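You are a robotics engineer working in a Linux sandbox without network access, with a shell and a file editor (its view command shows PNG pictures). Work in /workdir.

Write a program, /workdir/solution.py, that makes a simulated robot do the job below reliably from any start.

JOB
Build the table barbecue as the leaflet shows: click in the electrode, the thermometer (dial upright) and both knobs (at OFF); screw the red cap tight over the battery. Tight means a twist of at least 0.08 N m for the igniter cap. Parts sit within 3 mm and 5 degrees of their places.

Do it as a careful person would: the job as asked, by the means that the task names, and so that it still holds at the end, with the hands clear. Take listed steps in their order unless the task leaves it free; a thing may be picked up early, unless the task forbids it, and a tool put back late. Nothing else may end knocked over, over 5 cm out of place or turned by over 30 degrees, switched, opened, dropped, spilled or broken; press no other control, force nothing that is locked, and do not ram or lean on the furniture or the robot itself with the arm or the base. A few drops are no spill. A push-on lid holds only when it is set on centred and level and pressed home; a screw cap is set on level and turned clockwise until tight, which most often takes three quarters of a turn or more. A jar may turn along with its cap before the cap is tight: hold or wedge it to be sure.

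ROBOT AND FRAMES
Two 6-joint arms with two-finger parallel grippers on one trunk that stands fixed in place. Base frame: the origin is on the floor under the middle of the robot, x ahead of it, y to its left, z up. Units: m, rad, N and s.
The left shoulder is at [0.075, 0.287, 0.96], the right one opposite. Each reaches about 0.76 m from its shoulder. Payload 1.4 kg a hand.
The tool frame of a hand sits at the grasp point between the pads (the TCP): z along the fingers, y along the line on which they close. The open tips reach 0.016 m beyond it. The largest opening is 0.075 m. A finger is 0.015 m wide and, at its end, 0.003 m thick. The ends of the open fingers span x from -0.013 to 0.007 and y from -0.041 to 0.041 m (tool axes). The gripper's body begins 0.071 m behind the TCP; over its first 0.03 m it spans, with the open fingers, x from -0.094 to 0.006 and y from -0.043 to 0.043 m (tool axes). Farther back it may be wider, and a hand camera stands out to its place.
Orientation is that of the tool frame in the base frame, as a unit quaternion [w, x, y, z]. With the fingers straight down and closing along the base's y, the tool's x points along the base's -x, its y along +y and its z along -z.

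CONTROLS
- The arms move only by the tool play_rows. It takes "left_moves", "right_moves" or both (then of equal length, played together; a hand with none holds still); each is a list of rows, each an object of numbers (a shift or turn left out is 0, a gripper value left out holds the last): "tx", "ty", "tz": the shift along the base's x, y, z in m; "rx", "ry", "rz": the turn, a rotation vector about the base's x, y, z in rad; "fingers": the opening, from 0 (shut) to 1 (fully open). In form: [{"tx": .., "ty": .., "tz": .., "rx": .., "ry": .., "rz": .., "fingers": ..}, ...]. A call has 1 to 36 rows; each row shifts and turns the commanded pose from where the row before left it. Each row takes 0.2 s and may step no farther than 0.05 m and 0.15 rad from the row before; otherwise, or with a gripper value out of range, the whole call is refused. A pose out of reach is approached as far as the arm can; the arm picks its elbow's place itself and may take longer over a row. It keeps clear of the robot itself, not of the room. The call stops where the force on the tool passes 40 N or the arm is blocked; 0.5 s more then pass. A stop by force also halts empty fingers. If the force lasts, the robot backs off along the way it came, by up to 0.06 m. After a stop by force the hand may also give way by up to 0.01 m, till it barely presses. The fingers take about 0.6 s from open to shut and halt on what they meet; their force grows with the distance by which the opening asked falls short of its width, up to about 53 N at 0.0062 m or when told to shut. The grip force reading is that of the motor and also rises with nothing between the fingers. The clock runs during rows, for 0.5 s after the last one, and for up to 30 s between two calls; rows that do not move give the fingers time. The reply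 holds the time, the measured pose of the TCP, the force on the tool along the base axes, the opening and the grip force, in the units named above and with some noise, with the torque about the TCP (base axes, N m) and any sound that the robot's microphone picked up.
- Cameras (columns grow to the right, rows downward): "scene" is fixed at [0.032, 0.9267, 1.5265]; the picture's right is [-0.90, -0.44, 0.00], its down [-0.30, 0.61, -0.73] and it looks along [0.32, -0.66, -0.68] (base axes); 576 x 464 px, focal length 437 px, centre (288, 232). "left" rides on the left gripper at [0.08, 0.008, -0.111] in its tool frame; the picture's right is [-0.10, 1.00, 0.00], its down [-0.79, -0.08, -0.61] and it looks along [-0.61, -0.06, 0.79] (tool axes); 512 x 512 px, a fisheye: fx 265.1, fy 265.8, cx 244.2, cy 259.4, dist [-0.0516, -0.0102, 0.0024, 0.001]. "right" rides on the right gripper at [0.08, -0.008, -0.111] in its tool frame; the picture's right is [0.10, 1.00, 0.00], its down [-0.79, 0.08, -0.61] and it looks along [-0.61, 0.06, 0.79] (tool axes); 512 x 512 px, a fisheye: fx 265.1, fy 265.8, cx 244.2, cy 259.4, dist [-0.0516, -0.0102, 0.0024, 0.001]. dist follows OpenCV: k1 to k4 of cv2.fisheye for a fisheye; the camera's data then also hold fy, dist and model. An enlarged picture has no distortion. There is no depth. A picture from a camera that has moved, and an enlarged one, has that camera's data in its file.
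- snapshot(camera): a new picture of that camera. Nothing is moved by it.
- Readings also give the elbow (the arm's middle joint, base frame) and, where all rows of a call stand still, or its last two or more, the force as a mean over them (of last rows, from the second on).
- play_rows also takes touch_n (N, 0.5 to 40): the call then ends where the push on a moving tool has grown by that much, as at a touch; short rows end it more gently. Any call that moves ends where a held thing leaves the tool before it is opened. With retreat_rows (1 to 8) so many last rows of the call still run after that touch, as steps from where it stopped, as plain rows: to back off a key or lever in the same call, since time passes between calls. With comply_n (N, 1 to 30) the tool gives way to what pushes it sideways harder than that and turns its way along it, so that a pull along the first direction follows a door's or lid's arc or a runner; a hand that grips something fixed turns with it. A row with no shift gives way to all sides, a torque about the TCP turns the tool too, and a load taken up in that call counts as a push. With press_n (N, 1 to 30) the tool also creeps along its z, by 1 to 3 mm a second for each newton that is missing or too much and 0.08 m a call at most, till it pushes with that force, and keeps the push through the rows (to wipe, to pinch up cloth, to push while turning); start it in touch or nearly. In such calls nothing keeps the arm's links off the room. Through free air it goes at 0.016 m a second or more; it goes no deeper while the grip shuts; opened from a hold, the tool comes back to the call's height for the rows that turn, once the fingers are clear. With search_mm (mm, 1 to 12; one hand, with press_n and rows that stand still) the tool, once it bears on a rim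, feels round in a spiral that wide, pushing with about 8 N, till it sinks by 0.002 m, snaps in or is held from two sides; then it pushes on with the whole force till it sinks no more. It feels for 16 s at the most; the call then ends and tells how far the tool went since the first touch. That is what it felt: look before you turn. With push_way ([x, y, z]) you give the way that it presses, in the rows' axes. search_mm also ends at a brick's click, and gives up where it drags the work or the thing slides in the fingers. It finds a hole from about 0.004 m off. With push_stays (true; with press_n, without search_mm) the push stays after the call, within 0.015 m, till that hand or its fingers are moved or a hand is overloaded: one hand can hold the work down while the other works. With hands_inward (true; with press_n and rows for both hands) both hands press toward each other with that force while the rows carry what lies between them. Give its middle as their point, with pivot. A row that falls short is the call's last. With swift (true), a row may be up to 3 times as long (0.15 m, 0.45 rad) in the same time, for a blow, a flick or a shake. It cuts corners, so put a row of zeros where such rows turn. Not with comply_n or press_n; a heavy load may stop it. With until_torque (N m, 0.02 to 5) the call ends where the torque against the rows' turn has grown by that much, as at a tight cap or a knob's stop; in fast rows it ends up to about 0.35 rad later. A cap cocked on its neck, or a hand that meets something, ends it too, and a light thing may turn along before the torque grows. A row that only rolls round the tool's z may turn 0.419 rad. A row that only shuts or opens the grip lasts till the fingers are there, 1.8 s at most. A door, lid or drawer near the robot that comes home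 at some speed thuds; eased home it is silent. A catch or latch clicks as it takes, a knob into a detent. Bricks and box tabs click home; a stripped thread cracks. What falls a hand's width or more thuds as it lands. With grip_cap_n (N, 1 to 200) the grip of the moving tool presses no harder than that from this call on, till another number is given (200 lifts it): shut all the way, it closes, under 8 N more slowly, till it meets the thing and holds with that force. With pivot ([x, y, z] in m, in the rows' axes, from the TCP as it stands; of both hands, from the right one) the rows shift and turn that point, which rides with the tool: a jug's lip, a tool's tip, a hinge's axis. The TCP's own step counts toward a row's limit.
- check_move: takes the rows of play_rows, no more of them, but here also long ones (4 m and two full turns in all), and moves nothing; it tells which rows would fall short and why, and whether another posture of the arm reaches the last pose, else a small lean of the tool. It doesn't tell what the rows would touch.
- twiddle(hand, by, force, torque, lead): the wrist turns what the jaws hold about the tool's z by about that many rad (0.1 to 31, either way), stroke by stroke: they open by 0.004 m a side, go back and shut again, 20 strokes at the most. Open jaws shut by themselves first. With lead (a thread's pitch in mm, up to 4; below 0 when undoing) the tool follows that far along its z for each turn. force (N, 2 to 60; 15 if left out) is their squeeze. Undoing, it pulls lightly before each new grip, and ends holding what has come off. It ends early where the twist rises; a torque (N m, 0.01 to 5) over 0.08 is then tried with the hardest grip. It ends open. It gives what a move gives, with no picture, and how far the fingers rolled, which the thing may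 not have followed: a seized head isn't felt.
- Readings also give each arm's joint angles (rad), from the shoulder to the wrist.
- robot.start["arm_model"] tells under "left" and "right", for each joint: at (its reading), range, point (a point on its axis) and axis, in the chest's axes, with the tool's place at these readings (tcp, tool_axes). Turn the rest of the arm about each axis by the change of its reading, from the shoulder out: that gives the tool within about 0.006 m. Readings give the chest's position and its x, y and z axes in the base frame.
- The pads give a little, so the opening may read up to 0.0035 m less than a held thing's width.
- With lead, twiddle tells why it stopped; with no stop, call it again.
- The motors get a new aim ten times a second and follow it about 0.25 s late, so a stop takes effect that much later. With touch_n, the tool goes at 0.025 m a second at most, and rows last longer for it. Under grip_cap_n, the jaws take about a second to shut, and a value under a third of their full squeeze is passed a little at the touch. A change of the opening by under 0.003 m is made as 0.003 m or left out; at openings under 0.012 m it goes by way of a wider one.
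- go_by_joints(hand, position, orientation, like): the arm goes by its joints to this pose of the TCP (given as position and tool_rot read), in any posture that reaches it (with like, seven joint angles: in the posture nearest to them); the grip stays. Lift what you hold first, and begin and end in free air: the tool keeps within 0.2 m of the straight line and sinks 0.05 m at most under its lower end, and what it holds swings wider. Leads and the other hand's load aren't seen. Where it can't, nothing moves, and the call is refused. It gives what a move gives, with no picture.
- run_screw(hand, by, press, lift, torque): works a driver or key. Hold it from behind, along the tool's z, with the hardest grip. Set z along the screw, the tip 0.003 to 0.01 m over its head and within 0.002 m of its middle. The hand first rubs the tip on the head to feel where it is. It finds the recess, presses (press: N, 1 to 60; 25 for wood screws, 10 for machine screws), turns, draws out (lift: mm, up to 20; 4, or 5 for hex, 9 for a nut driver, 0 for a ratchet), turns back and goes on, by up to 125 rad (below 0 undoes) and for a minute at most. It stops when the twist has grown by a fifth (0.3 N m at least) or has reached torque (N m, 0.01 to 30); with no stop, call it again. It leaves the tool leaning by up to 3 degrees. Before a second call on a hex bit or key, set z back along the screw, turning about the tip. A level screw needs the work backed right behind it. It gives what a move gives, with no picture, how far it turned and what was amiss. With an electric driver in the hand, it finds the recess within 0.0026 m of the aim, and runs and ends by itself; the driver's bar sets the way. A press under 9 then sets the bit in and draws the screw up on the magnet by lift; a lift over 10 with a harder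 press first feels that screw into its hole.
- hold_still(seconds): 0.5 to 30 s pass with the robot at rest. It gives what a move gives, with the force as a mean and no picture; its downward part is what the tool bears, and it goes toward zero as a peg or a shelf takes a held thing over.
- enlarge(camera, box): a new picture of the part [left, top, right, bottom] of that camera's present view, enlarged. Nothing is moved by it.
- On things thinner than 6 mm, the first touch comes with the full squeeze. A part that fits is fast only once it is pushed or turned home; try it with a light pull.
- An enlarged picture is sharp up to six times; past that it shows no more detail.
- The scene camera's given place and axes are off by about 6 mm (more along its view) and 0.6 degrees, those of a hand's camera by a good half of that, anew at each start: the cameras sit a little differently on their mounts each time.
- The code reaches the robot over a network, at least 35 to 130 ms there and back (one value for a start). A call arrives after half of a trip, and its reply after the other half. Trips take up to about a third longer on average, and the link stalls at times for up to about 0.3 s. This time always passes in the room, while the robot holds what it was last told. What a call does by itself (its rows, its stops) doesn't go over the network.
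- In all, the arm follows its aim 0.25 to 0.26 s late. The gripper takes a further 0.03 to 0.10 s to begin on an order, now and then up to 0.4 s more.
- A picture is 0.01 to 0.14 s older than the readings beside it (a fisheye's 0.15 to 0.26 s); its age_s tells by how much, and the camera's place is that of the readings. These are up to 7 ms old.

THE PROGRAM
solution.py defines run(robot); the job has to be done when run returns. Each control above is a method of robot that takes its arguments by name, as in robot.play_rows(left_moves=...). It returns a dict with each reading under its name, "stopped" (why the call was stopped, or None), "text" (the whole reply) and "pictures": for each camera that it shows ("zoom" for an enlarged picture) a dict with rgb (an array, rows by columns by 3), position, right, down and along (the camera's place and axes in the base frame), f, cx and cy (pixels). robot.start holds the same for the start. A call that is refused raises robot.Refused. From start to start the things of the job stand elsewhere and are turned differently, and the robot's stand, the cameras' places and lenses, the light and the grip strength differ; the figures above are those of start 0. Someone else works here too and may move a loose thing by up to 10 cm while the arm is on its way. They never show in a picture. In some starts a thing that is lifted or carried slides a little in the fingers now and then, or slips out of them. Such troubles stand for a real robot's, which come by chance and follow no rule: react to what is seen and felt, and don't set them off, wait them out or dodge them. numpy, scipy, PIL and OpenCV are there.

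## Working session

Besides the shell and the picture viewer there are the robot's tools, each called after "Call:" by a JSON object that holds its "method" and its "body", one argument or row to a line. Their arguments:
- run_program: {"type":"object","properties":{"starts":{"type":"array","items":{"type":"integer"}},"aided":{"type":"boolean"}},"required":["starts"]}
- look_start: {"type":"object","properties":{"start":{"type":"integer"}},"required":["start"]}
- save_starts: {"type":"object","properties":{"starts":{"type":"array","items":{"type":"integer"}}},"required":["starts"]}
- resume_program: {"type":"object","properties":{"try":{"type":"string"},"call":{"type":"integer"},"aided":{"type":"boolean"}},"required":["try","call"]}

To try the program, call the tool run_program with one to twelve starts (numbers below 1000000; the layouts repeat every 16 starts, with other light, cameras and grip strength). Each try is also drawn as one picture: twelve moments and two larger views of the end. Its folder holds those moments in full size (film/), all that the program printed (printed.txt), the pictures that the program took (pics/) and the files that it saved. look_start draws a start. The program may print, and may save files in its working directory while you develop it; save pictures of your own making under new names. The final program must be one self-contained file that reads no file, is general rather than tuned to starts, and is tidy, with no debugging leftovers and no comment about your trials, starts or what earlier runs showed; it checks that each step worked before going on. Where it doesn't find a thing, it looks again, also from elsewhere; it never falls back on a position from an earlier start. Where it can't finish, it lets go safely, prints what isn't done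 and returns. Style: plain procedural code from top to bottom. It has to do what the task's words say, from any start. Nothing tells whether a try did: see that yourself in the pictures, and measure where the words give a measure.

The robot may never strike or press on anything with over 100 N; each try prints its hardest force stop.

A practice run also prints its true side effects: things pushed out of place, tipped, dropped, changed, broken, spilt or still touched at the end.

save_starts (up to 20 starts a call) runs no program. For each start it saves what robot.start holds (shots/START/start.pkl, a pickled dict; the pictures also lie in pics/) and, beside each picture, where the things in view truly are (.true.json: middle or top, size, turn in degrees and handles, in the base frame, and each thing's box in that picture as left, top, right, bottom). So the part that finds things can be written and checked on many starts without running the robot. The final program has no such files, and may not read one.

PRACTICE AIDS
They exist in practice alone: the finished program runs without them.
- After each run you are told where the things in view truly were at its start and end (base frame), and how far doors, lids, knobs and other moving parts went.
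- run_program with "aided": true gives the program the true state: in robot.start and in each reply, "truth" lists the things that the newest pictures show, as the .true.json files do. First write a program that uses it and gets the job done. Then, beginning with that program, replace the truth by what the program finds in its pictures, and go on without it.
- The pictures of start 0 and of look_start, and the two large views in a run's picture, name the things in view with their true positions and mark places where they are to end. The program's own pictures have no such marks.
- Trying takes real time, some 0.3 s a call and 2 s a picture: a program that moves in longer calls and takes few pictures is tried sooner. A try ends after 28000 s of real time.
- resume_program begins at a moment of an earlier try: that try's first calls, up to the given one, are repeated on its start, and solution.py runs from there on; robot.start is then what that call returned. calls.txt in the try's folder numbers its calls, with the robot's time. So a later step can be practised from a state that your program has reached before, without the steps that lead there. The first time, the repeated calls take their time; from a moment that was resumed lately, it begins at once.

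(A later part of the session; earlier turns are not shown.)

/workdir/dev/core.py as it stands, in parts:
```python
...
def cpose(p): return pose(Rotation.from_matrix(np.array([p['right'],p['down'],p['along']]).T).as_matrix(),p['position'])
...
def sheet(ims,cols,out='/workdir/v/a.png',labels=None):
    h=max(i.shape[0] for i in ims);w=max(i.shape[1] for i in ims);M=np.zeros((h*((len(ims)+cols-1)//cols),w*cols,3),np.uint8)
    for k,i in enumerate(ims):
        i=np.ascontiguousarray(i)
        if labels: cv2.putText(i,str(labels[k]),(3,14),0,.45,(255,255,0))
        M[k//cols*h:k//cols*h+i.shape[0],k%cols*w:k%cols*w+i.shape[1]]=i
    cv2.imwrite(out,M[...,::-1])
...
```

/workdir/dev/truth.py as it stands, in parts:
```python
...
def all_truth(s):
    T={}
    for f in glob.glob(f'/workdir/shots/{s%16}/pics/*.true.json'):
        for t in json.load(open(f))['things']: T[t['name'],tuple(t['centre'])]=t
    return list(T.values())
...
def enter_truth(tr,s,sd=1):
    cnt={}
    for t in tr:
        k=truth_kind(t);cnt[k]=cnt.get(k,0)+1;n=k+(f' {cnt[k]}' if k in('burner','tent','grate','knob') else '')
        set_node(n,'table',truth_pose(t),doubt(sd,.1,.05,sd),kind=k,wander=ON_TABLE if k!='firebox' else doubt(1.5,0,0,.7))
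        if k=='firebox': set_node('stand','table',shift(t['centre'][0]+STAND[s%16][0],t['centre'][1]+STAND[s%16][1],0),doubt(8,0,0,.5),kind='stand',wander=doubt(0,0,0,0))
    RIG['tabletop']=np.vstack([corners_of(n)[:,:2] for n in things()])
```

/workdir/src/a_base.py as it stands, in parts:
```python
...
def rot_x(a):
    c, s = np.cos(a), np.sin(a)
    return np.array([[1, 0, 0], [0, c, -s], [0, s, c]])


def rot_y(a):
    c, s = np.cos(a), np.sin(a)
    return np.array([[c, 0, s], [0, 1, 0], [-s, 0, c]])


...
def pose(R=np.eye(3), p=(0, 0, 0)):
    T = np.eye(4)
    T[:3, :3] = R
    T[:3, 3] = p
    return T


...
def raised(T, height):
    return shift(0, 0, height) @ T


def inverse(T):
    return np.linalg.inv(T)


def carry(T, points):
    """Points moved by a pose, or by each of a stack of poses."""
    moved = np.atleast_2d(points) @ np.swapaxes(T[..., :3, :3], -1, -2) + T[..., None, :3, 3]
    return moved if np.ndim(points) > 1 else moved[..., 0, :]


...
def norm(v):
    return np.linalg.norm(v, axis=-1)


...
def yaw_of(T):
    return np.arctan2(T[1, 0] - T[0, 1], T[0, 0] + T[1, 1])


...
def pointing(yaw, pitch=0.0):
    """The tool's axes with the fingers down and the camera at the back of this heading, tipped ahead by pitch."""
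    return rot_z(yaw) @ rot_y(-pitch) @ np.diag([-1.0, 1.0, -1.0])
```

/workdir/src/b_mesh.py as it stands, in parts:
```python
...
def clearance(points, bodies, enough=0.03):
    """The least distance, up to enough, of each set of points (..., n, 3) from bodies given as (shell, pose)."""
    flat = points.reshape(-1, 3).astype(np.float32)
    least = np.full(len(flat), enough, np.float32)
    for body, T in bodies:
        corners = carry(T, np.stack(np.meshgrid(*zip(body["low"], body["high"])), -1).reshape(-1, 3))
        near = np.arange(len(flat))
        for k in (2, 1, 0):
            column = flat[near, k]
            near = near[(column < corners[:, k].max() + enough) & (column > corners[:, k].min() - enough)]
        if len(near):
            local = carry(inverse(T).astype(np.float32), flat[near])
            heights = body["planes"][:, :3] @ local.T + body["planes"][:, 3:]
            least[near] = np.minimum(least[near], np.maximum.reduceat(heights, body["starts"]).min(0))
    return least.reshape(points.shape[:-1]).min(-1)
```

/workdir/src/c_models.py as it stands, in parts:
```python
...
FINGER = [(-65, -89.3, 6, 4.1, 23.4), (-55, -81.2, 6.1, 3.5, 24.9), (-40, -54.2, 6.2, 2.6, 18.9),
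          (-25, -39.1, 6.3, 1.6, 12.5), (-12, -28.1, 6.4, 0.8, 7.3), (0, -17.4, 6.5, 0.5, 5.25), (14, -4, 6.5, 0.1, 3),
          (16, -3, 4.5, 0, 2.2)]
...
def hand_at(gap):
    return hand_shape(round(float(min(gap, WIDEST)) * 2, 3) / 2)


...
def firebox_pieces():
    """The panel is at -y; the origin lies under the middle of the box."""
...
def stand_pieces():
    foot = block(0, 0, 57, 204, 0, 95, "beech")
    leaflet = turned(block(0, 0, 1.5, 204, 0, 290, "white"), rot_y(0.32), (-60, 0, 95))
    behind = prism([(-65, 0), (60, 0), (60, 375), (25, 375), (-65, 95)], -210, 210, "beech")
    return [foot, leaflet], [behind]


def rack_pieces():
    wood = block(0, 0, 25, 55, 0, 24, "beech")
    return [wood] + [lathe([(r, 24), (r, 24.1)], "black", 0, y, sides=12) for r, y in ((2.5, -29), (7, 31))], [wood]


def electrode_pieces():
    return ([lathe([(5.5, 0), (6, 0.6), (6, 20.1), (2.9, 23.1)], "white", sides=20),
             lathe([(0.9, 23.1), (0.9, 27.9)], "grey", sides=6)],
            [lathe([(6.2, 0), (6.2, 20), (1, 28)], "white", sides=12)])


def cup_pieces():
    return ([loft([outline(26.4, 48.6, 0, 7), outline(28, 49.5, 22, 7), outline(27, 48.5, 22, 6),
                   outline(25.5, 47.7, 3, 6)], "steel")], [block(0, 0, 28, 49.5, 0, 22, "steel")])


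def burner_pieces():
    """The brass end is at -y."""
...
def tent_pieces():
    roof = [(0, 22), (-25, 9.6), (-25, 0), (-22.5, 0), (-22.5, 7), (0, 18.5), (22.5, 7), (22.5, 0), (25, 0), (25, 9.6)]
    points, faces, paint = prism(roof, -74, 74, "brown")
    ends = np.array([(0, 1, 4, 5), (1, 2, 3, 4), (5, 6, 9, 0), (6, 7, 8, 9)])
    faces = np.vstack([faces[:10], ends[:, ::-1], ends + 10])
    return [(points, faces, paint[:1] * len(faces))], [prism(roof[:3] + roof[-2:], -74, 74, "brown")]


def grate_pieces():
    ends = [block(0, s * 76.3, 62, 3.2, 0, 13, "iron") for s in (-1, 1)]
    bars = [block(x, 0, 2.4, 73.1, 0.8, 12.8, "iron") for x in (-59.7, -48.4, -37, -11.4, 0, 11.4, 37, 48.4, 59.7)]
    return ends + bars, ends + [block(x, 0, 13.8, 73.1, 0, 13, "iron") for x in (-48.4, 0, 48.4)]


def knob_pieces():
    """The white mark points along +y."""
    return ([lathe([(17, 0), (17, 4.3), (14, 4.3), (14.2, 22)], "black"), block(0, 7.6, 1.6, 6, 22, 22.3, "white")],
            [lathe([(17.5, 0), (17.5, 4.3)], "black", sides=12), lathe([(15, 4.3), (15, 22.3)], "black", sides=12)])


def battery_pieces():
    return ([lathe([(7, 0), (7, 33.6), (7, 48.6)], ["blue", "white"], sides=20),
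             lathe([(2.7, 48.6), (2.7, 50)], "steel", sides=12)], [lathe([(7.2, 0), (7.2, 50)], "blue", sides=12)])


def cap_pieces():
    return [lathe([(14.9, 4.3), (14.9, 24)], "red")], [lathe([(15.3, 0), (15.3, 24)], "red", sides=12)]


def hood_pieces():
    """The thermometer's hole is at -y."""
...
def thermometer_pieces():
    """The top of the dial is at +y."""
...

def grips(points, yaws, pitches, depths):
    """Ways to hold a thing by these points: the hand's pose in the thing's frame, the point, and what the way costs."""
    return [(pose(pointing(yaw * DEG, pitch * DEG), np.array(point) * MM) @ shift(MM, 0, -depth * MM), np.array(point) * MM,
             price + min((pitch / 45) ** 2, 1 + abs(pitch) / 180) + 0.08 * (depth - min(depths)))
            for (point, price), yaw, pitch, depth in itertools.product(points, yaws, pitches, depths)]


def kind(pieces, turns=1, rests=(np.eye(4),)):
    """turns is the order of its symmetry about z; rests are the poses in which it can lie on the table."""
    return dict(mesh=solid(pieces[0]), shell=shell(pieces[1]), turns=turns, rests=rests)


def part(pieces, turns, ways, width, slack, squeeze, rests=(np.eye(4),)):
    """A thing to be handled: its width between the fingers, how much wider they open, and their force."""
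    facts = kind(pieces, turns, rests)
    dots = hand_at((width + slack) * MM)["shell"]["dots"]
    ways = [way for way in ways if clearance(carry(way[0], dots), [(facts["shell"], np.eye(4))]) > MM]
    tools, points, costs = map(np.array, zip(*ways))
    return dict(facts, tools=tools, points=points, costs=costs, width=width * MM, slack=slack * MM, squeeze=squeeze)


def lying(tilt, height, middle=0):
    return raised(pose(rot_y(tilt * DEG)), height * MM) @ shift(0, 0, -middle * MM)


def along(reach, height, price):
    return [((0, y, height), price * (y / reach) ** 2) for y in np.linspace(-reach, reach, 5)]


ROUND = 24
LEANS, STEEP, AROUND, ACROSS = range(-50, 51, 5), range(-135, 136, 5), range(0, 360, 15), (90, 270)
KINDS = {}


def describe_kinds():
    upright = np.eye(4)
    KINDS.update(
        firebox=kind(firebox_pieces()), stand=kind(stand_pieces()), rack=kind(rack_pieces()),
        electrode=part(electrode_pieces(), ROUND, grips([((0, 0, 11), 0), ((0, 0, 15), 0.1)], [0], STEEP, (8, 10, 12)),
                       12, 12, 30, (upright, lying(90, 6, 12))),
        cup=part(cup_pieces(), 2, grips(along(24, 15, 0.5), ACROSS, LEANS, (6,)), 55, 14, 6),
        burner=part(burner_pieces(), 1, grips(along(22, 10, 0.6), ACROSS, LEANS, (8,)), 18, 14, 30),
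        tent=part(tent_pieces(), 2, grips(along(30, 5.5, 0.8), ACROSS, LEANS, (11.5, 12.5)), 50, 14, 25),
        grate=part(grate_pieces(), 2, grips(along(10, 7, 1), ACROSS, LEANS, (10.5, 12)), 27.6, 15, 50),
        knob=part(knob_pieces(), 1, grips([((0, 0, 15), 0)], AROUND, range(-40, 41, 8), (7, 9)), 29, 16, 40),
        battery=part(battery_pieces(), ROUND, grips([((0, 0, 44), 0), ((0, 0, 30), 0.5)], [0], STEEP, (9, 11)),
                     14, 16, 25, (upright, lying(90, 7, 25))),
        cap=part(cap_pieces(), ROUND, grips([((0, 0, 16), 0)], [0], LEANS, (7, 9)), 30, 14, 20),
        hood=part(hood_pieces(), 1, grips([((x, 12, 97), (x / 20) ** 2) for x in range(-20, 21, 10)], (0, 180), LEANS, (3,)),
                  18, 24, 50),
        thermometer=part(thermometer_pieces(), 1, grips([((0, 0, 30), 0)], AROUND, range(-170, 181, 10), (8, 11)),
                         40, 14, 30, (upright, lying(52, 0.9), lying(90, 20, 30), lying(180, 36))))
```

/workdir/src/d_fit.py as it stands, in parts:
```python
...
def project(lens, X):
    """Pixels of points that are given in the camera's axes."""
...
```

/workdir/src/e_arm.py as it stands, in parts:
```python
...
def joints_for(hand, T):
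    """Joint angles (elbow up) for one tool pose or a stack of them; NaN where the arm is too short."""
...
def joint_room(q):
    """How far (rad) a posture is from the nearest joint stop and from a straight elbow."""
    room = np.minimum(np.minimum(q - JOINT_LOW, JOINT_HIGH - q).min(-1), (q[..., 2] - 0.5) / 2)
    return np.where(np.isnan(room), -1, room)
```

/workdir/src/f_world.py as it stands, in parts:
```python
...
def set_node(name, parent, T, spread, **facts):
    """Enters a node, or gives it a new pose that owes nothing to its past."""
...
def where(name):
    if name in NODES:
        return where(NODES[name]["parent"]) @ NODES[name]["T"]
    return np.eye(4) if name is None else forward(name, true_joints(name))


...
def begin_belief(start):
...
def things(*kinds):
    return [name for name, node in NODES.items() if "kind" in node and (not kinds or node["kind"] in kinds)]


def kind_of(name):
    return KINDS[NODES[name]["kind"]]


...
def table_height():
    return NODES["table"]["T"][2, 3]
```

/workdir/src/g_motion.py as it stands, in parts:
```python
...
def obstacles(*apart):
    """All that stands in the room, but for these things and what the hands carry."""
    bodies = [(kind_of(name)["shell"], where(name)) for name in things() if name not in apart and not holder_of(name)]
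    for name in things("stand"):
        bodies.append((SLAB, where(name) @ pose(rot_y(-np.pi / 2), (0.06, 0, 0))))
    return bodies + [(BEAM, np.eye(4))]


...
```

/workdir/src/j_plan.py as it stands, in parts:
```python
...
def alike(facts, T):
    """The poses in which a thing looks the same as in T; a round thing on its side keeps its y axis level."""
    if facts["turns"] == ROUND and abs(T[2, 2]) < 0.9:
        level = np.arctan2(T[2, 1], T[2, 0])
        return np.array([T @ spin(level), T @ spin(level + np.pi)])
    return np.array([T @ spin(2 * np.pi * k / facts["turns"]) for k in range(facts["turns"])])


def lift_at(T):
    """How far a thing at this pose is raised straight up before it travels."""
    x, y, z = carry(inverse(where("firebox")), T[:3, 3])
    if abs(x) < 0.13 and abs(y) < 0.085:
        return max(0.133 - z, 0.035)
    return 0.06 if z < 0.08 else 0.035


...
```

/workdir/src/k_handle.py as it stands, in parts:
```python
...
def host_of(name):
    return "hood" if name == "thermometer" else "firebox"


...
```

View /workdir/start0/pics/000_scene.png

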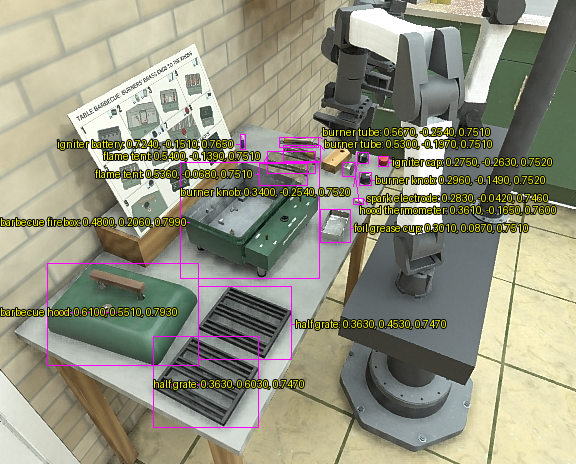

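```bash
cd /workdir && cat > dev/t13.py <<'E'
exec(open('/workdir/dev/core.py').read());exec(open('/workdir/dev/truth.py').read())
describe_kinds()
def why(name,poses,lift,gap,bodies):
    f=kind_of(name);ways=f['tools'];tools=poses[None]@ways[:,None]
    dots=hand_at(gap)['shell']['dots'];tips,rest=dots[dots[:,2]>-.03],dots[dots[:,2]<=-.03]
    pit=np.round(np.degrees(np.arctan2(-ways[:,2,0],-ways[:,2,2])))[:,None]+0*tools[...,0,0]
    h=[carry(tools,g)[...,2].min(-1)-table_height() for g in(tips,rest)]
    tab=(h[0]>.5*MM)&(h[1]>1.6*MM)
    steps=np.array([raised(tools,hh) for hh in(0,.012,.03)])
    ct=clearance(carry(steps,tips),bodies).min(0)>.6*MM;cr=clearance(carry(steps,rest),bodies).min(0)>1.6*MM
    def rng(m): return f'{m.sum()}[{pit[m].min():.0f},{pit[m].max():.0f}]' if m.any() else '0'
    o=f'tab {rng(tab)} tips {rng(tab&ct)} rest {rng(tab&ct&cr)}'
    for hand in HANDS:
        r0=joint_room(joints_for(hand,tools))>.05;r1=joint_room(joints_for(hand,raised(tools,lift)))>.05
        o+=f' | {hand[0]} low {rng(r0)} hi {rng(r0&r1)} all {rng(r0&r1&tab&ct&cr)}'
    return o
for s in map(int,sys.argv[2:]):
    st=pickle.load(open(f'shots/{s}/start.pkl','rb'));begin_belief(st);enter_truth(all_truth(s),s)
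    print(s,where('firebox')[:2,3],np.degrees(yaw_of(where('firebox'))))
    for k in SEATS:
        for n,seat in zip(things(k),SEATS[k]['seats']):
            f=kind_of(n);b=obstacles(n)
            if k in sys.argv[1].split(','):
                g=where(host_of(n))@seat
                print(n,'pick',where(n)[:2,3],why(n,alike(f,where(n)),lift_at(where(n)),f['width']+f['slack'],b))
                print(n,'seat',g[:2,3],why(n,alike(f,g),lift_at(g),f['width']+5*MM,b))
            set_node(n,host_of(n),seat,SEATED)
E
python dev/t13.py electrode,cup,tent,hood,burner 0 1
```

```text
0 [0.5104 0.2039] -94.0
electrode pick [ 0.2685 -0.042 ] tab 48[-130,105] tips 48[-130,105] rest 37[-105,105] | l low 144[-135,135] hi 138[-135,135] all 21[-105,105] | r low 136[-135,135] hi 130[-135,135] all 21[55,105]Traceback (most recent call last):
  File "/workdir/dev/t13.py", line 26, in <module>
    print(n,'seat',g[:2,3],why(n,alike(f,g),lift_at(g),f['width']+5*MM,b))
                           ~~~^^^^^^^^^^^^^^^^^^^^^^^^^^^^^^^^^^^^^^^^^^^
  File "/workdir/dev/t13.py", line 10, in why
    ct=clearance(carry(steps,tips),bodies).min(0)>.6*MM;cr=clearance(carry(steps,rest),bodies).min(0)>1.6*MM
       ~~~~~~~~~^^^^^^^^^^^^^^^^^^^^^^^^^^
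  File "/workdir/src/b_mesh.py", line 105, in clearance
    heights = body["planes"][:, :3] @ local.T + body["planes"][:, 3:]
              ~~~~~~~~~~~~~~~~~~~~~~^~~~~~~~~
numpy._core._exceptions._ArrayMemoryError: Unable to allocate 5.92 GiB for an array with shape (446, 3564000) and data type float32
```

```bash
cd /workdir && python - <<'E'
import re
p='src/b_mesh.py';s=open(p).read()
old=s[s.index("        if len(near):\n            local"):s.index("    return least.reshape")]
new='''        for first in range(0, len(near), 4000):
            some = near[first:first + 4000]
            heights = body["planes"][:, :3] @ carry(back, flat[some]).T + body["planes"][:, 3:]
            least[some] = np.minimum(least[some], np.maximum.reduceat(heights, body["starts"]).min(0))
'''
s=s.replace(old,new).replace("        near = np.arange(len(flat))\n","        near, back = np.arange(len(flat)), inverse(T).astype(np.float32)\n")
open(p,'w').write(s)
E
sed -i 's/    steps=np.array.*/    steps=np.array([raised(tools[tab],hh) for hh in(0,.012,.03)]);ct=tab.copy();cr=tab.copy()/; s/    ct=clearance(carry(steps,tips).*/    ct[tab]=clearance(carry(steps,tips),bodies,.004).min(0)>.6*MM;cr[tab]=clearance(carry(steps,rest),bodies,.004).min(0)>1.6*MM/' dev/t13.py; time python dev/t13.py electrode,cup,tent,hood,burner 0 1
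```

```text
0 [0.5104 0.2039] -94.0
electrode pick [ 0.2685 -0.042 ] tab 48[-130,105] tips 48[-130,105] rest 37[-105,105] | l low 144[-135,135] hi 138[-135,135] all 21[-105,105] | r low 136[-135,135] hi 130[-135,135] all 21[55,105]
electrode seat [0.5141 0.2557] tab 3768[-65,65] tips 3629[-65,65] rest 1021[-45,45] | l low 1981[-80,85] hi 1760[-80,85] all 686[-35,45] | r low 258[60,110] hi 241[65,110] all 0
cup pick [0.301 0.087] tab 380[-40,50] tips 380[-40,50] rest 64[-40,50] | l low 208[-50,50] hi 198[-50,50] all 44[-40,10] | r low 126[-15,50] hi 120[-10,50] all 12[35,50]
cup seat [0.5115 0.2038] tab 420[-50,50] tips 372[-50,50] rest 78[-5,30] | l low 114[-10,50] hi 102[-0,50] all 44[-0,30] | r low 0 hi 0 all 0
burner 1 pick [ 0.53  -0.197] tab 130[-40,20] tips 130[-40,20] rest 113[-40,20] | l low 0 hi 0 all 0 | r low 54[-5,50] hi 51[-0,50] all 21[-0,20]
burner 1 seat [0.5048 0.1241] tab 210[-50,50] tips 194[-50,50] rest 54[-5,35] | l low 54[-5,50] hi 46[5,50] all 24[5,35] | r low 10[40,50] hi 3[50,50] all 0
burner 2 pick [ 0.567 -0.254] tab 130[-40,20] tips 130[-40,20] rest 129[-40,20] | l low 0 hi 0 all 0 | r low 46[5,50] hi 44[5,50] all 14[5,20]
burner 2 seat [0.516  0.2837] tab 210[-50,50] tips 194[-50,50] rest 49[-5,35] | l low 59[-10,50] hi 51[-0,50] all 29[-0,35] | r low 0 hi 0 all 0
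tent 1 pick [0.5   0.009] tab 440[-40,15] tips 440[-40,15] rest 162[-40,15] | l low 168[5,50] hi 160[10,50] all 0 | r low 160[10,50] hi 152[10,50] all 0
tent 1 seat [0.5104 0.2039] tab 840[-50,50] tips 752[-50,50] rest 352[-15,45] | l low 224[-10,50] hi 204[-0,50] all 160[-0,45] | r low 0 hi 0 all 0
tent 2 pick [ 0.536 -0.068] tab 440[-40,15] tips 424[-40,15] rest 400[-40,15] | l low 80[30,50] hi 72[30,50] all 0 | r low 168[5,50] hi 160[10,50] all 10[10,15]
tent 2 seat [0.5048 0.1241] tab 840[-50,50] tips 452[-15,40] rest 188[-0,20] | l low 208[-5,50] hi 188[-0,50] all 68[-0,20] | r low 36[40,50] hi 16[45,50] all 0
tent 3 pick [ 0.54  -0.139] tab 440[-40,15] tips 440[-40,15] rest 432[-40,15] | l low 12[45,50] hi 8[50,50] all 0 | r low 192[-0,50] hi 180[5,50] all 24[5,15]
tent 3 seat [0.516  0.2837] tab 840[-50,50] tips 452[-15,40] rest 184[0,20] | l low 228[-10,50] hi 204[-0,50] all 84[-0,20] | r low 0 hi 0 all 0
hood pick [0.61  0.551] tab 210[-50,50] tips 210[-50,50] rest 156[-50,50] | l low 21[30,50] hi 18[35,50] all 18[35,50] | r low 0 hi 0 all 0
hood seat [0.5104 0.2039] tab 210[-50,50] tips 210[-50,50] rest 210[-50,50] | l low 22[-50,45] hi 0 all 0 | r low 0 hi 0 all 0
1 [0.5485 0.252 ] -90.0
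electrode pick [0.4771 0.0754] tab 48[-130,105] tips 25[-125,105] rest 5[-115,-105] | l low 85[-135,135] hi 79[-135,135] all 0 | r low 30[115,135] hi 30[115,135] all 0
electrode seat [0.5485 0.304 ] tab 3768[-65,65] tips 3629[-65,65] rest 1111[-45,45] | l low 1798[-80,90] hi 1474[-75,90] all 485[-25,45] | r low 0 hi 0 all 0
cup pick [0.35  0.306] tab 380[-40,50] tips 6[-40,-30] rest 0 | l low 392[-50,50] hi 392[-50,50] all 0 | r low 8[45,50] hi 8[45,50] all 0
cup seat [0.5496 0.252 ] tab 420[-50,50] tips 372[-50,50] rest 108[-5,50] | l low 100[-0,50] hi 88[5,50] all 36[5,30] | r low 0 hi 0 all 0
burner 1 pick [ 0.662 -0.166] tab 130[-40,20] tips 130[-40,20] rest 104[-40,20] | l low 0 hi 0 all 0 | r low 21[30,50] hi 19[30,50] all 0
burner 1 seat [0.5485 0.172 ] tab 210[-50,50] tips 194[-50,50] rest 64[-5,40] | l low 46[5,50] hi 41[10,50] all 19[10,35] | r low 0 hi 0 all 0
burner 2 pick [ 0.608 -0.218] tab 130[-40,20] tips 130[-40,20] rest 130[-40,20] | l low 0 hi 0 all 0 | r low 36[15,50] hi 34[15,50] all 4[15,20]
burner 2 seat [0.5485 0.332 ] tab 210[-50,50] tips 194[-50,50] rest 64[-5,40] | l low 50[-0,50] hi 44[5,50] all 22[5,35] | r low 0 hi 0 all 0
tent 1 pick [0.605 0.061] tab 440[-40,15] tips 440[-40,15] rest 0 | l low 106[20,50] hi 94[25,50] all 0 | r low 28[40,50] hi 20[45,50] all 0
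tent 1 seat [0.5485 0.252 ] tab 840[-50,50] tips 752[-50,50] rest 400[-15,50] | l low 192[-0,50] hi 180[5,50] all 136[5,45] | r low 0 hi 0 all 0
tent 2 pick [ 0.59  -0.013] tab 440[-40,15] tips 416[-40,15] rest 398[-40,15] | l low 74[30,50] hi 68[30,50] all 0 | r low 92[25,50] hi 88[25,50] all 0
tent 2 seat [0.5485 0.172 ] tab 840[-50,50] tips 452[-15,40] rest 200[-0,20] | l low 180[5,50] hi 168[5,50] all 48[5,20] | r low 0 hi 0 all 0
tent 3 pick [ 0.681 -0.086] tab 440[-40,15] tips 440[-40,15] rest 354[-40,15] | l low 0 hi 0 all 0 | r low 32[40,50] hi 28[40,50] all 0
tent 3 seat [0.5485 0.332 ] tab 840[-50,50] tips 452[-15,40] rest 200[-0,20] | l low 192[-0,50] hi 180[5,50] all 60[5,20] | r low 0 hi 0 all 0
hood pick [0.67  0.606] tab 210[-50,50] tips 210[-50,50] rest 162[-50,50] | l low 3[45,50] hi 1[50,50] all 1[50,50] | r low 0 hi 0 all 0
hood seat [0.5485 0.252 ] tab 210[-50,50] tips 210[-50,50] rest 210[-50,50] | l low 0 hi 0 all 0 | r low 0 hi 0 all 0
real	0m24.396s
user	0m23.274s
sys	0m0.804s
```

```bash
cd /workdir && python - <<'E'
import json,glob
d=json.load(open('shots/1/pics/000_scene.true.json'))
for t in d['things']:
    if 'hood' in t['name'] or 'firebox' in t['name']: print(t)
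E
cat > dev/t14.py <<'E'
exec(open('/workdir/dev/core.py').read());exec(open('/workdir/dev/truth.py').read())
describe_kinds()
for s in range(16):
    st=pickle.load(open(f'shots/{s}/start.pkl','rb'));begin_belief(st);enter_truth(all_truth(s),s)
    print(s,*[f"{n} {where(n)[:2,3].round(3)} {np.degrees(yaw_of(where(n))):.0f}" for n in ('firebox','hood')],*[f"{n[:4]} {where(n)[:2,3].round(2)}" for n in ('electrode','thermometer','battery','cup')])
E
python dev/t14.py; ls runs/*/ | head -40; python - <<'E'
import pickle
L=pickle.load(open('/workdir/runs/007_start7/log.pkl','rb'))
print(type(L),len(L)); print([ (i,list(x.keys())[:4]) if isinstance(x,dict) else (i,type(x)) for i,x in enumerate(L[:3])])
E
```

```text
{'name': 'barbecue firebox', 'centre': [0.518, 0.252, 0.799], 'size': [0.272, 0.243, 0.118], 'yaw': -90.0, 'tilt': 0, 'foot_top_z': [0.74, 0.858], 'box': [210, 161, 342, 273]}
{'name': 'barbecue hood', 'centre': [0.67, 0.606, 0.793], 'size': [0.269, 0.179, 0.106], 'yaw': -165.0, 'tilt': 0, 'foot_top_z': [0.74, 0.846], 'handles': [[0.673, 0.595, 0.837]], 'box': [69, 267, 219, 358]}
{'name': 'hood thermometer', 'centre': [0.439, 0.018, 0.758], 'size': [0.04, 0.04, 0.036], 'yaw': -106.0, 'tilt': 180, 'foot_top_z': [0.74, 0.775], 'box': [331, 180, 344, 193]}
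0 firebox [0.51  0.204] -94 hood [0.61  0.551] -173 elec [ 0.27 -0.04] ther [ 0.36 -0.15] batt [ 0.72 -0.15] cup [0.3  0.09]
1 firebox [0.548 0.252] -90 hood [0.67  0.606] -165 elec [0.48 0.08] ther [0.44 0.02] batt [0.36 0.12] cup [0.35 0.31]
2 firebox [0.536 0.251] -89 hood [0.595 0.563] -90 elec [0.46 0.07] ther [ 0.43 -0.03] batt [ 0.31 -0.21] cup [0.37 0.04]
3 firebox [0.559 0.203] -89 hood [0.665 0.551] -178 elec [0.51 0.03] ther [ 0.43 -0.15] batt [ 0.38 -0.  ] cup [0.34 0.08]
4 firebox [0.508 0.251] 3 hood [0.595 0.513] -90 elec [ 0.38 -0.02] ther [ 0.46 -0.15] batt [ 0.38 -0.08] cup [0.36 0.04]
5 firebox [0.523 0.095] -88 hood [0.542 0.394] -89 elec [ 0.43 -0.15] ther [ 0.4  -0.24] batt [ 0.43 -0.34] cup [0.3  0.07]
6 firebox [0.437 0.252] -93 hood [0.445 0.563] -90 elec [ 0.3  -0.04] ther [ 0.32 -0.2 ] batt [ 0.24 -0.13] cup [0.28 0.05]
7 firebox [0.475 0.207] -89 hood [0.541 0.505] -90 elec [ 0.4  -0.08] ther [ 0.32 -0.2 ] batt [ 0.47 -0.16] cup [ 0.32 -0.  ]
8 firebox [0.563 0.202] -89 hood [0.595 0.513] -90 elec [ 0.47 -0.05] ther [ 0.48 -0.24] batt [ 0.3  -0.07] cup [0.35 0.03]
9 firebox [0.459 0.209] -93 hood [0.495 0.51 ] -90 elec [ 0.27 -0.13] ther [ 0.37 -0.12] batt [ 0.24 -0.26] cup [0.34 0.  ]
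10 firebox [0.509 0.216] -87 hood [0.545 0.513] -90 elec [0.42 0.01] ther [ 0.4  -0.18] batt [0.33 0.2 ] cup [0.32 0.01]
11 firebox [0.481 0.197] -95 hood [0.545 0.513] -90 elec [ 0.36 -0.09] ther [ 0.39 -0.27] batt [ 0.68 -0.22] cup [0.35 0.  ]
12 firebox [0.446 0.258] -95 hood [0.495 0.563] -90 elec [ 0.35 -0.  ] ther [ 0.34 -0.22] batt [ 0.69 -0.15] cup [0.33 0.05]
13 firebox [0.52  0.167] -90 hood [0.616 0.5  ] 178 elec [ 0.42 -0.11] ther [ 0.35 -0.25] batt [ 0.44 -0.16] cup [ 0.31 -0.11]
14 firebox [0.48  0.227] -178 hood [0.549 0.562] -88 elec [0.44 0.03] ther [ 0.41 -0.13] batt [ 0.33 -0.2 ] cup [0.34 0.07]
15 firebox [0.508 0.209] -90 hood [0.551 0.53 ] -91 elec [ 0.31 -0.05] ther [ 0.35 -0.16] batt [ 0.44 -0.05] cup [0.3  0.12]
runs/002_start0/:
calls.txt
film
film.png
pics
printed.txt
solution.py

runs/003_start4/:
pics

runs/004_start0/:
calls.txt
film
film.png
pics
printed.txt
solution.py

runs/005_start1/:
calls.txt
film
film.png
log.pkl
pics
printed.txt
solution.py

runs/005_start14/:
calls.txt
film
film.png
log.pkl
pics
printed.txt
solution.py

runs/005_start4/:
calls.txt
film
<class 'list'> 76
[(0, ['h', 'box', 'pic', 'r']), (1, ['h', 'box', 'pic', 'r']), (2, ['h', 'box', 'pic', 'r'])]
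```

```bash
cd /workdir && cat > dev/t15.py <<'E'
exec(open('/workdir/dev/core.py').read());exec(open('/workdir/dev/truth.py').read())
L=pickle.load(open('/workdir/runs/007_start7/log.pkl','rb'))
hp=np.array([.541+.012,.505,.837])
ims=[];lab=[]
for i,x in enumerate(L):
    p=x['pic'];C=cpose(p);u=project(p,carry(inverse(C),hp));d=norm(C[:3,3]-hp)
    h,w=p['rgb'].shape[:2]
    if 30<u[0]<w-30 and 30<u[1]<h-30 and carry(inverse(C),hp)[2]>0 and p['f']/d>1500: ims.append(p['rgb']);lab.append(f"{i} {p['f']/d/1000:.1f}")
print(lab);sheet(ims[:6],3,labels=lab)
E
python dev/t15.py
```

```text
[]Traceback (most recent call last):
  File "/workdir/dev/t15.py", line 9, in <module>
    print(lab);sheet(ims[:6],3,labels=lab)
               ~~~~~^^^^^^^^^^^^^^^^^^^^^^
  File "<string>", line 16, in sheet
ValueError: max() iterable argument is empty
```

View /workdir/v/a.png

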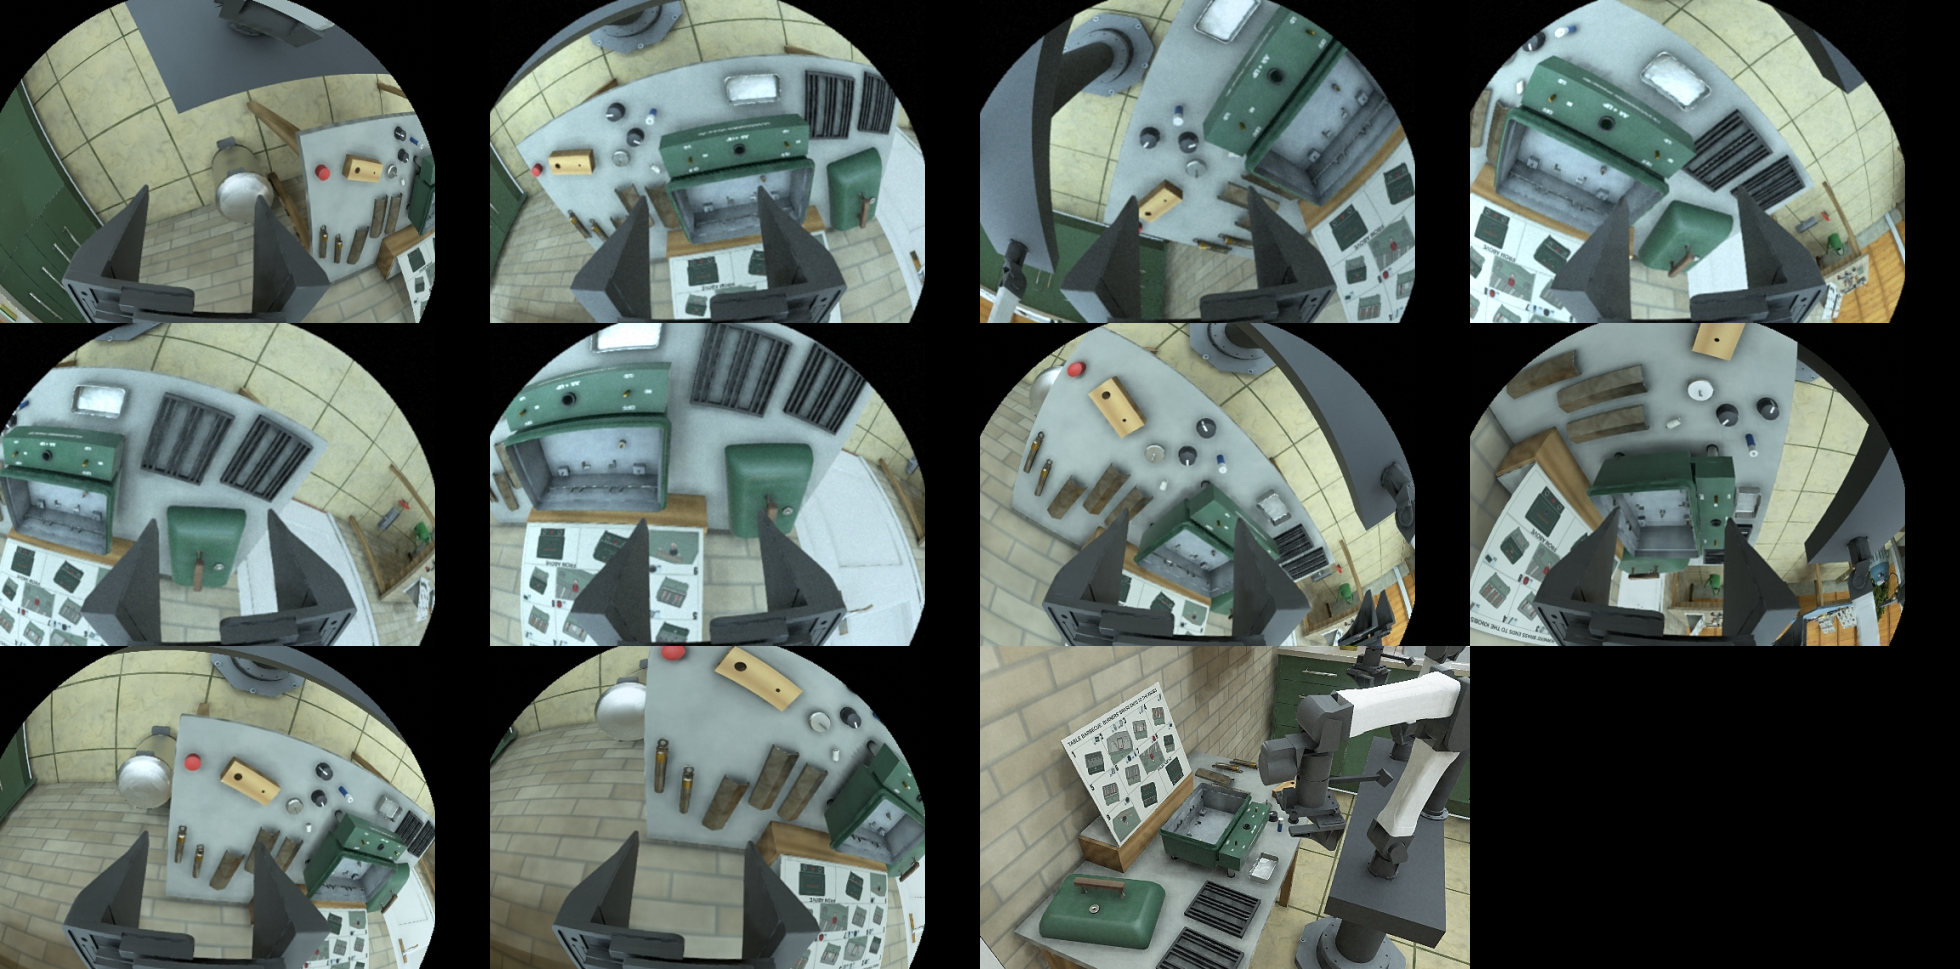

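```bash
cd /workdir && cat > dev/t15.py <<'E'
exec(open('/workdir/dev/core.py').read());exec(open('/workdir/dev/truth.py').read())
ims=[];lab=[]
for f,s in (('007_start7',7),('005_start1',1),('005_start4',4),('005_start14',14)):
  L=pickle.load(open(f'/workdir/runs/{f}/log.pkl','rb'))
  hp=np.array([t for t in all_truth(s) if 'handles' in t and 'hood' in t['name']][0]['handles'][0])
  for i,x in enumerate(L):
    if not isinstance(x,dict) or 'pic' not in x: continue
    p=x['pic'];C=cpose(p);u=project(p,carry(inverse(C),hp));d=norm(C[:3,3]-hp)
    h,w=p['rgb'].shape[:2];k=p['f']/d
    if 30<u[0]<w-30 and 30<u[1]<h-30 and carry(inverse(C),hp)[2]>0 and k>900:
        r=int(k*.1);x0,y0=np.maximum(u.astype(int)-r,0)
        ims.append((k,cv2.resize(p['rgb'][y0:y0+2*r,x0:x0+2*r],None,fx=220/r,fy=220/r,interpolation=cv2.INTER_CUBIC),f"{s} {i} {k/1000:.1f}"))
ims.sort(key=lambda a:-a[0]);print([a[2] for a in ims]);sheet([a[1] for a in ims[:6]],3,labels=[a[2] for a in ims])
E
python dev/t15.py
```

```text
['7 69 1.2', '7 75 1.1', '7 71 1.1', '7 73 1.1']
```

View /workdir/v/a.png

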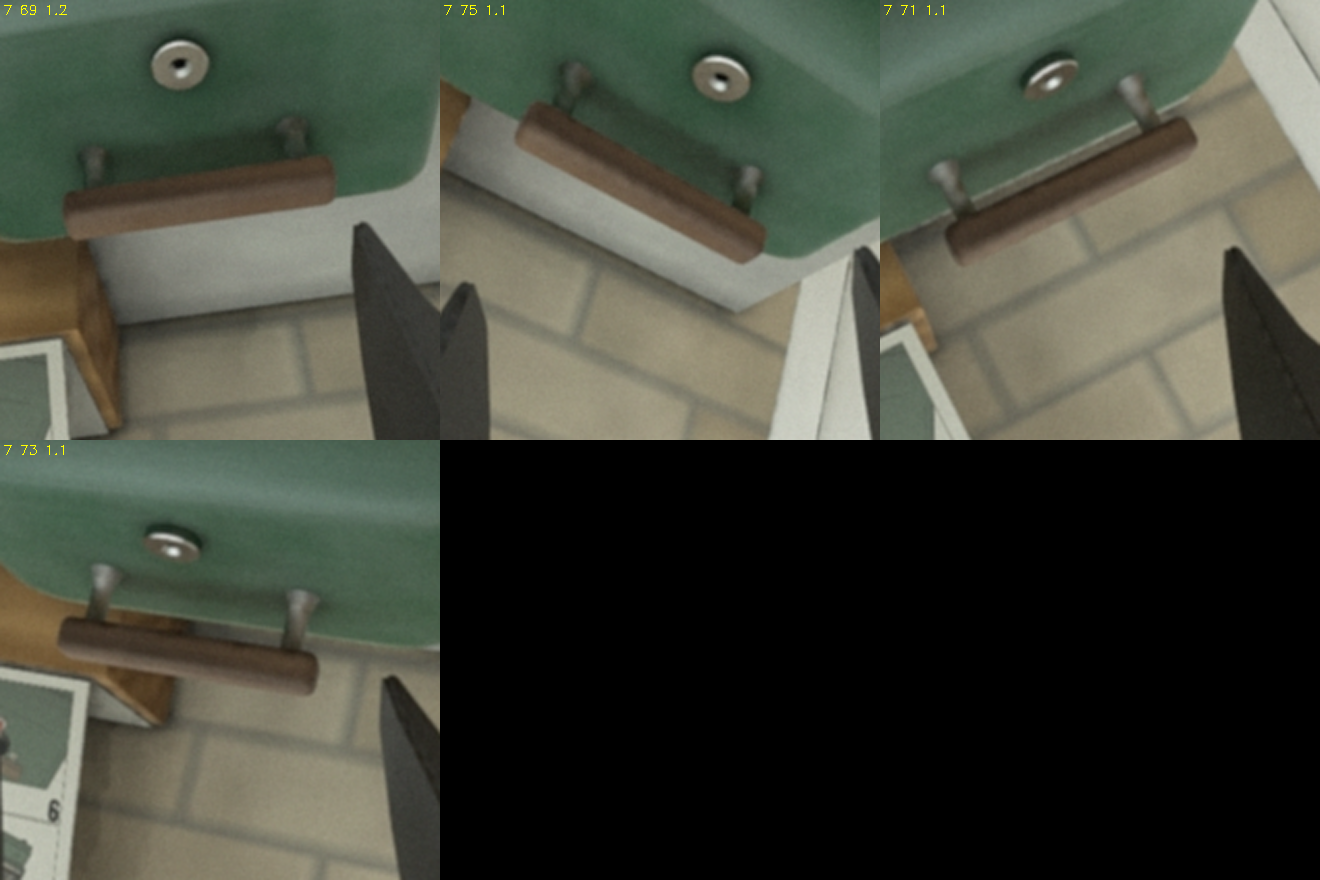

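```bash
cd /workdir
python - <<'E'
p='src/c_models.py';s=open(p).read()
a=s.index("def grips(points");b=s.index("def kind(pieces")
s=s[:a]+'''def pad_middle(pitch, overlap):
    """The point of the pad that lies this far over the lowest point of a finger that is tipped by pitch."""
    x, z = np.meshgrid(np.arange(-14, 7, 0.2), np.arange(-10, 16.1, 0.2))
    levels, back, front = np.array(FINGER)[:, :3].T
    pad = np.stack([x, 0 * x, z], -1)[(x >= np.interp(z, levels, back)) & (x <= np.interp(z, levels, front))]
    heights = pad @ pointing(0, pitch)[2]
    return pad[abs(heights - heights.min() - overlap) < 0.2].mean(0) * MM


def grips(points, yaws, pitches, overlap, width, tilt=0, roll=0, price=0):
    """Ways to hold a thing by these points as it lies tilted by tilt; the fingertips pass the point by overlap."""
    ways = []
    for pitch in pitches:
        pad = pad_middle(pitch * DEG, overlap)
        for (point, extra), yaw in itertools.product(points, yaws):
            R = rot_y(-tilt * DEG) @ rot_x(roll * DEG) @ pointing(yaw * DEG, pitch * DEG)
            point = np.array(point) * MM
            ways.append((pose(R, point - R @ pad), point, width * MM, price + extra + (pitch / 50) ** 2))
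    return ways


'''+s[b:]
a=s.index("def part(pieces");b=s.index("def lying(")
s=s[:a]+'''def part(pieces, turns, ways, slack, squeeze, rests=(np.eye(4),)):
    """A thing to be handled: the ways to hold it, how much wider the fingers open, and their force."""
    facts = kind(pieces, turns, rests)
    tools, points, widths, costs = map(np.array, zip(*ways))
    return dict(facts, tools=tools, points=points, widths=widths, costs=costs, slack=slack * MM, squeeze=squeeze)


'''+s[b:]
a=s.index("ROUND = 24")
s=s[:a]+'''ROUND = 24
LEANS, AROUND, ALONG, ACROSS = range(-40, 51, 5), range(0, 360, 15), (0, 180), (90, 270)
KINDS = {}


def describe_kinds():
    upright = np.eye(4)
    dial = [((0, 0, 30), 0)]
    handle = [((x, 12, 97), (x / 15) ** 2) for x in (-10, 0, 10)]
    KINDS.update(
        firebox=kind(firebox_pieces()), stand=kind(stand_pieces()), rack=kind(rack_pieces()),
        electrode=part(electrode_pieces(), ROUND, grips([((0, 0, 14), 0)], [0], LEANS, 7, 12)
                       + grips([((0, 0, 12), 0)], ALONG, LEANS, 4.6, 12, 90), 12, 30, (upright, lying(90, 6, 12))),
        cup=part(cup_pieces(), 2, grips(along(24, 16, 0.5), ACROSS, LEANS, 8, 55)
                 + grips([((0, 48.5, 16), 0)], ALONG, LEANS, 6, 1, price=2), 14, 6),
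        burner=part(burner_pieces(), 1, grips(along(22, 4.8, 0.6), ACROSS, LEANS, 3.6, 19.8), 14, 30),
        tent=part(tent_pieces(), 2, grips(along(30, 6, 0.8), ACROSS, LEANS, 4.8, 50), 14, 25),
        grate=part(grate_pieces(), 2, grips(along(10, 8, 1), ACROSS, LEANS, 6.5, 27.6), 15, 50),
        knob=part(knob_pieces(), 1, grips([((0, 0, 15), 0)], AROUND, range(-40, 41, 10), 8, 28.4), 16, 40),
        battery=part(battery_pieces(), ROUND, grips([((0, 0, 44), 0)], [0], LEANS, 5.5, 14)
                     + grips([((0, 0, 30), 0)], ALONG, LEANS, 5.5, 14, 90), 16, 25, (upright, lying(90, 7, 25))),
        cap=part(cap_pieces(), ROUND, grips([((0, 0, 16), 0)], [0], LEANS, 8, 30), 14, 20),
        hood=part(hood_pieces(), 1, grips(handle, ALONG, range(-60, 61, 5), 13, 18)
                  + grips(handle, ALONG, LEANS, 12, 24, roll=40, price=1), 20, 50),
        thermometer=part(thermometer_pieces(), 1, grips(dial, AROUND, range(-40, 71, 10), 5, 40)
                         + [way for turn in AROUND for tilt in (90, 180)
                            for way in spun(grips(dial, ALONG, range(-45, 46, 15), 5, 40, tilt, price=0.5), turn)],
                         14, 30, (upright, lying(52, 0.9), lying(90, 20, 30), lying(180, 36))))


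'''
open(p,'w').write(s)
E
```

```text
(no output)
```

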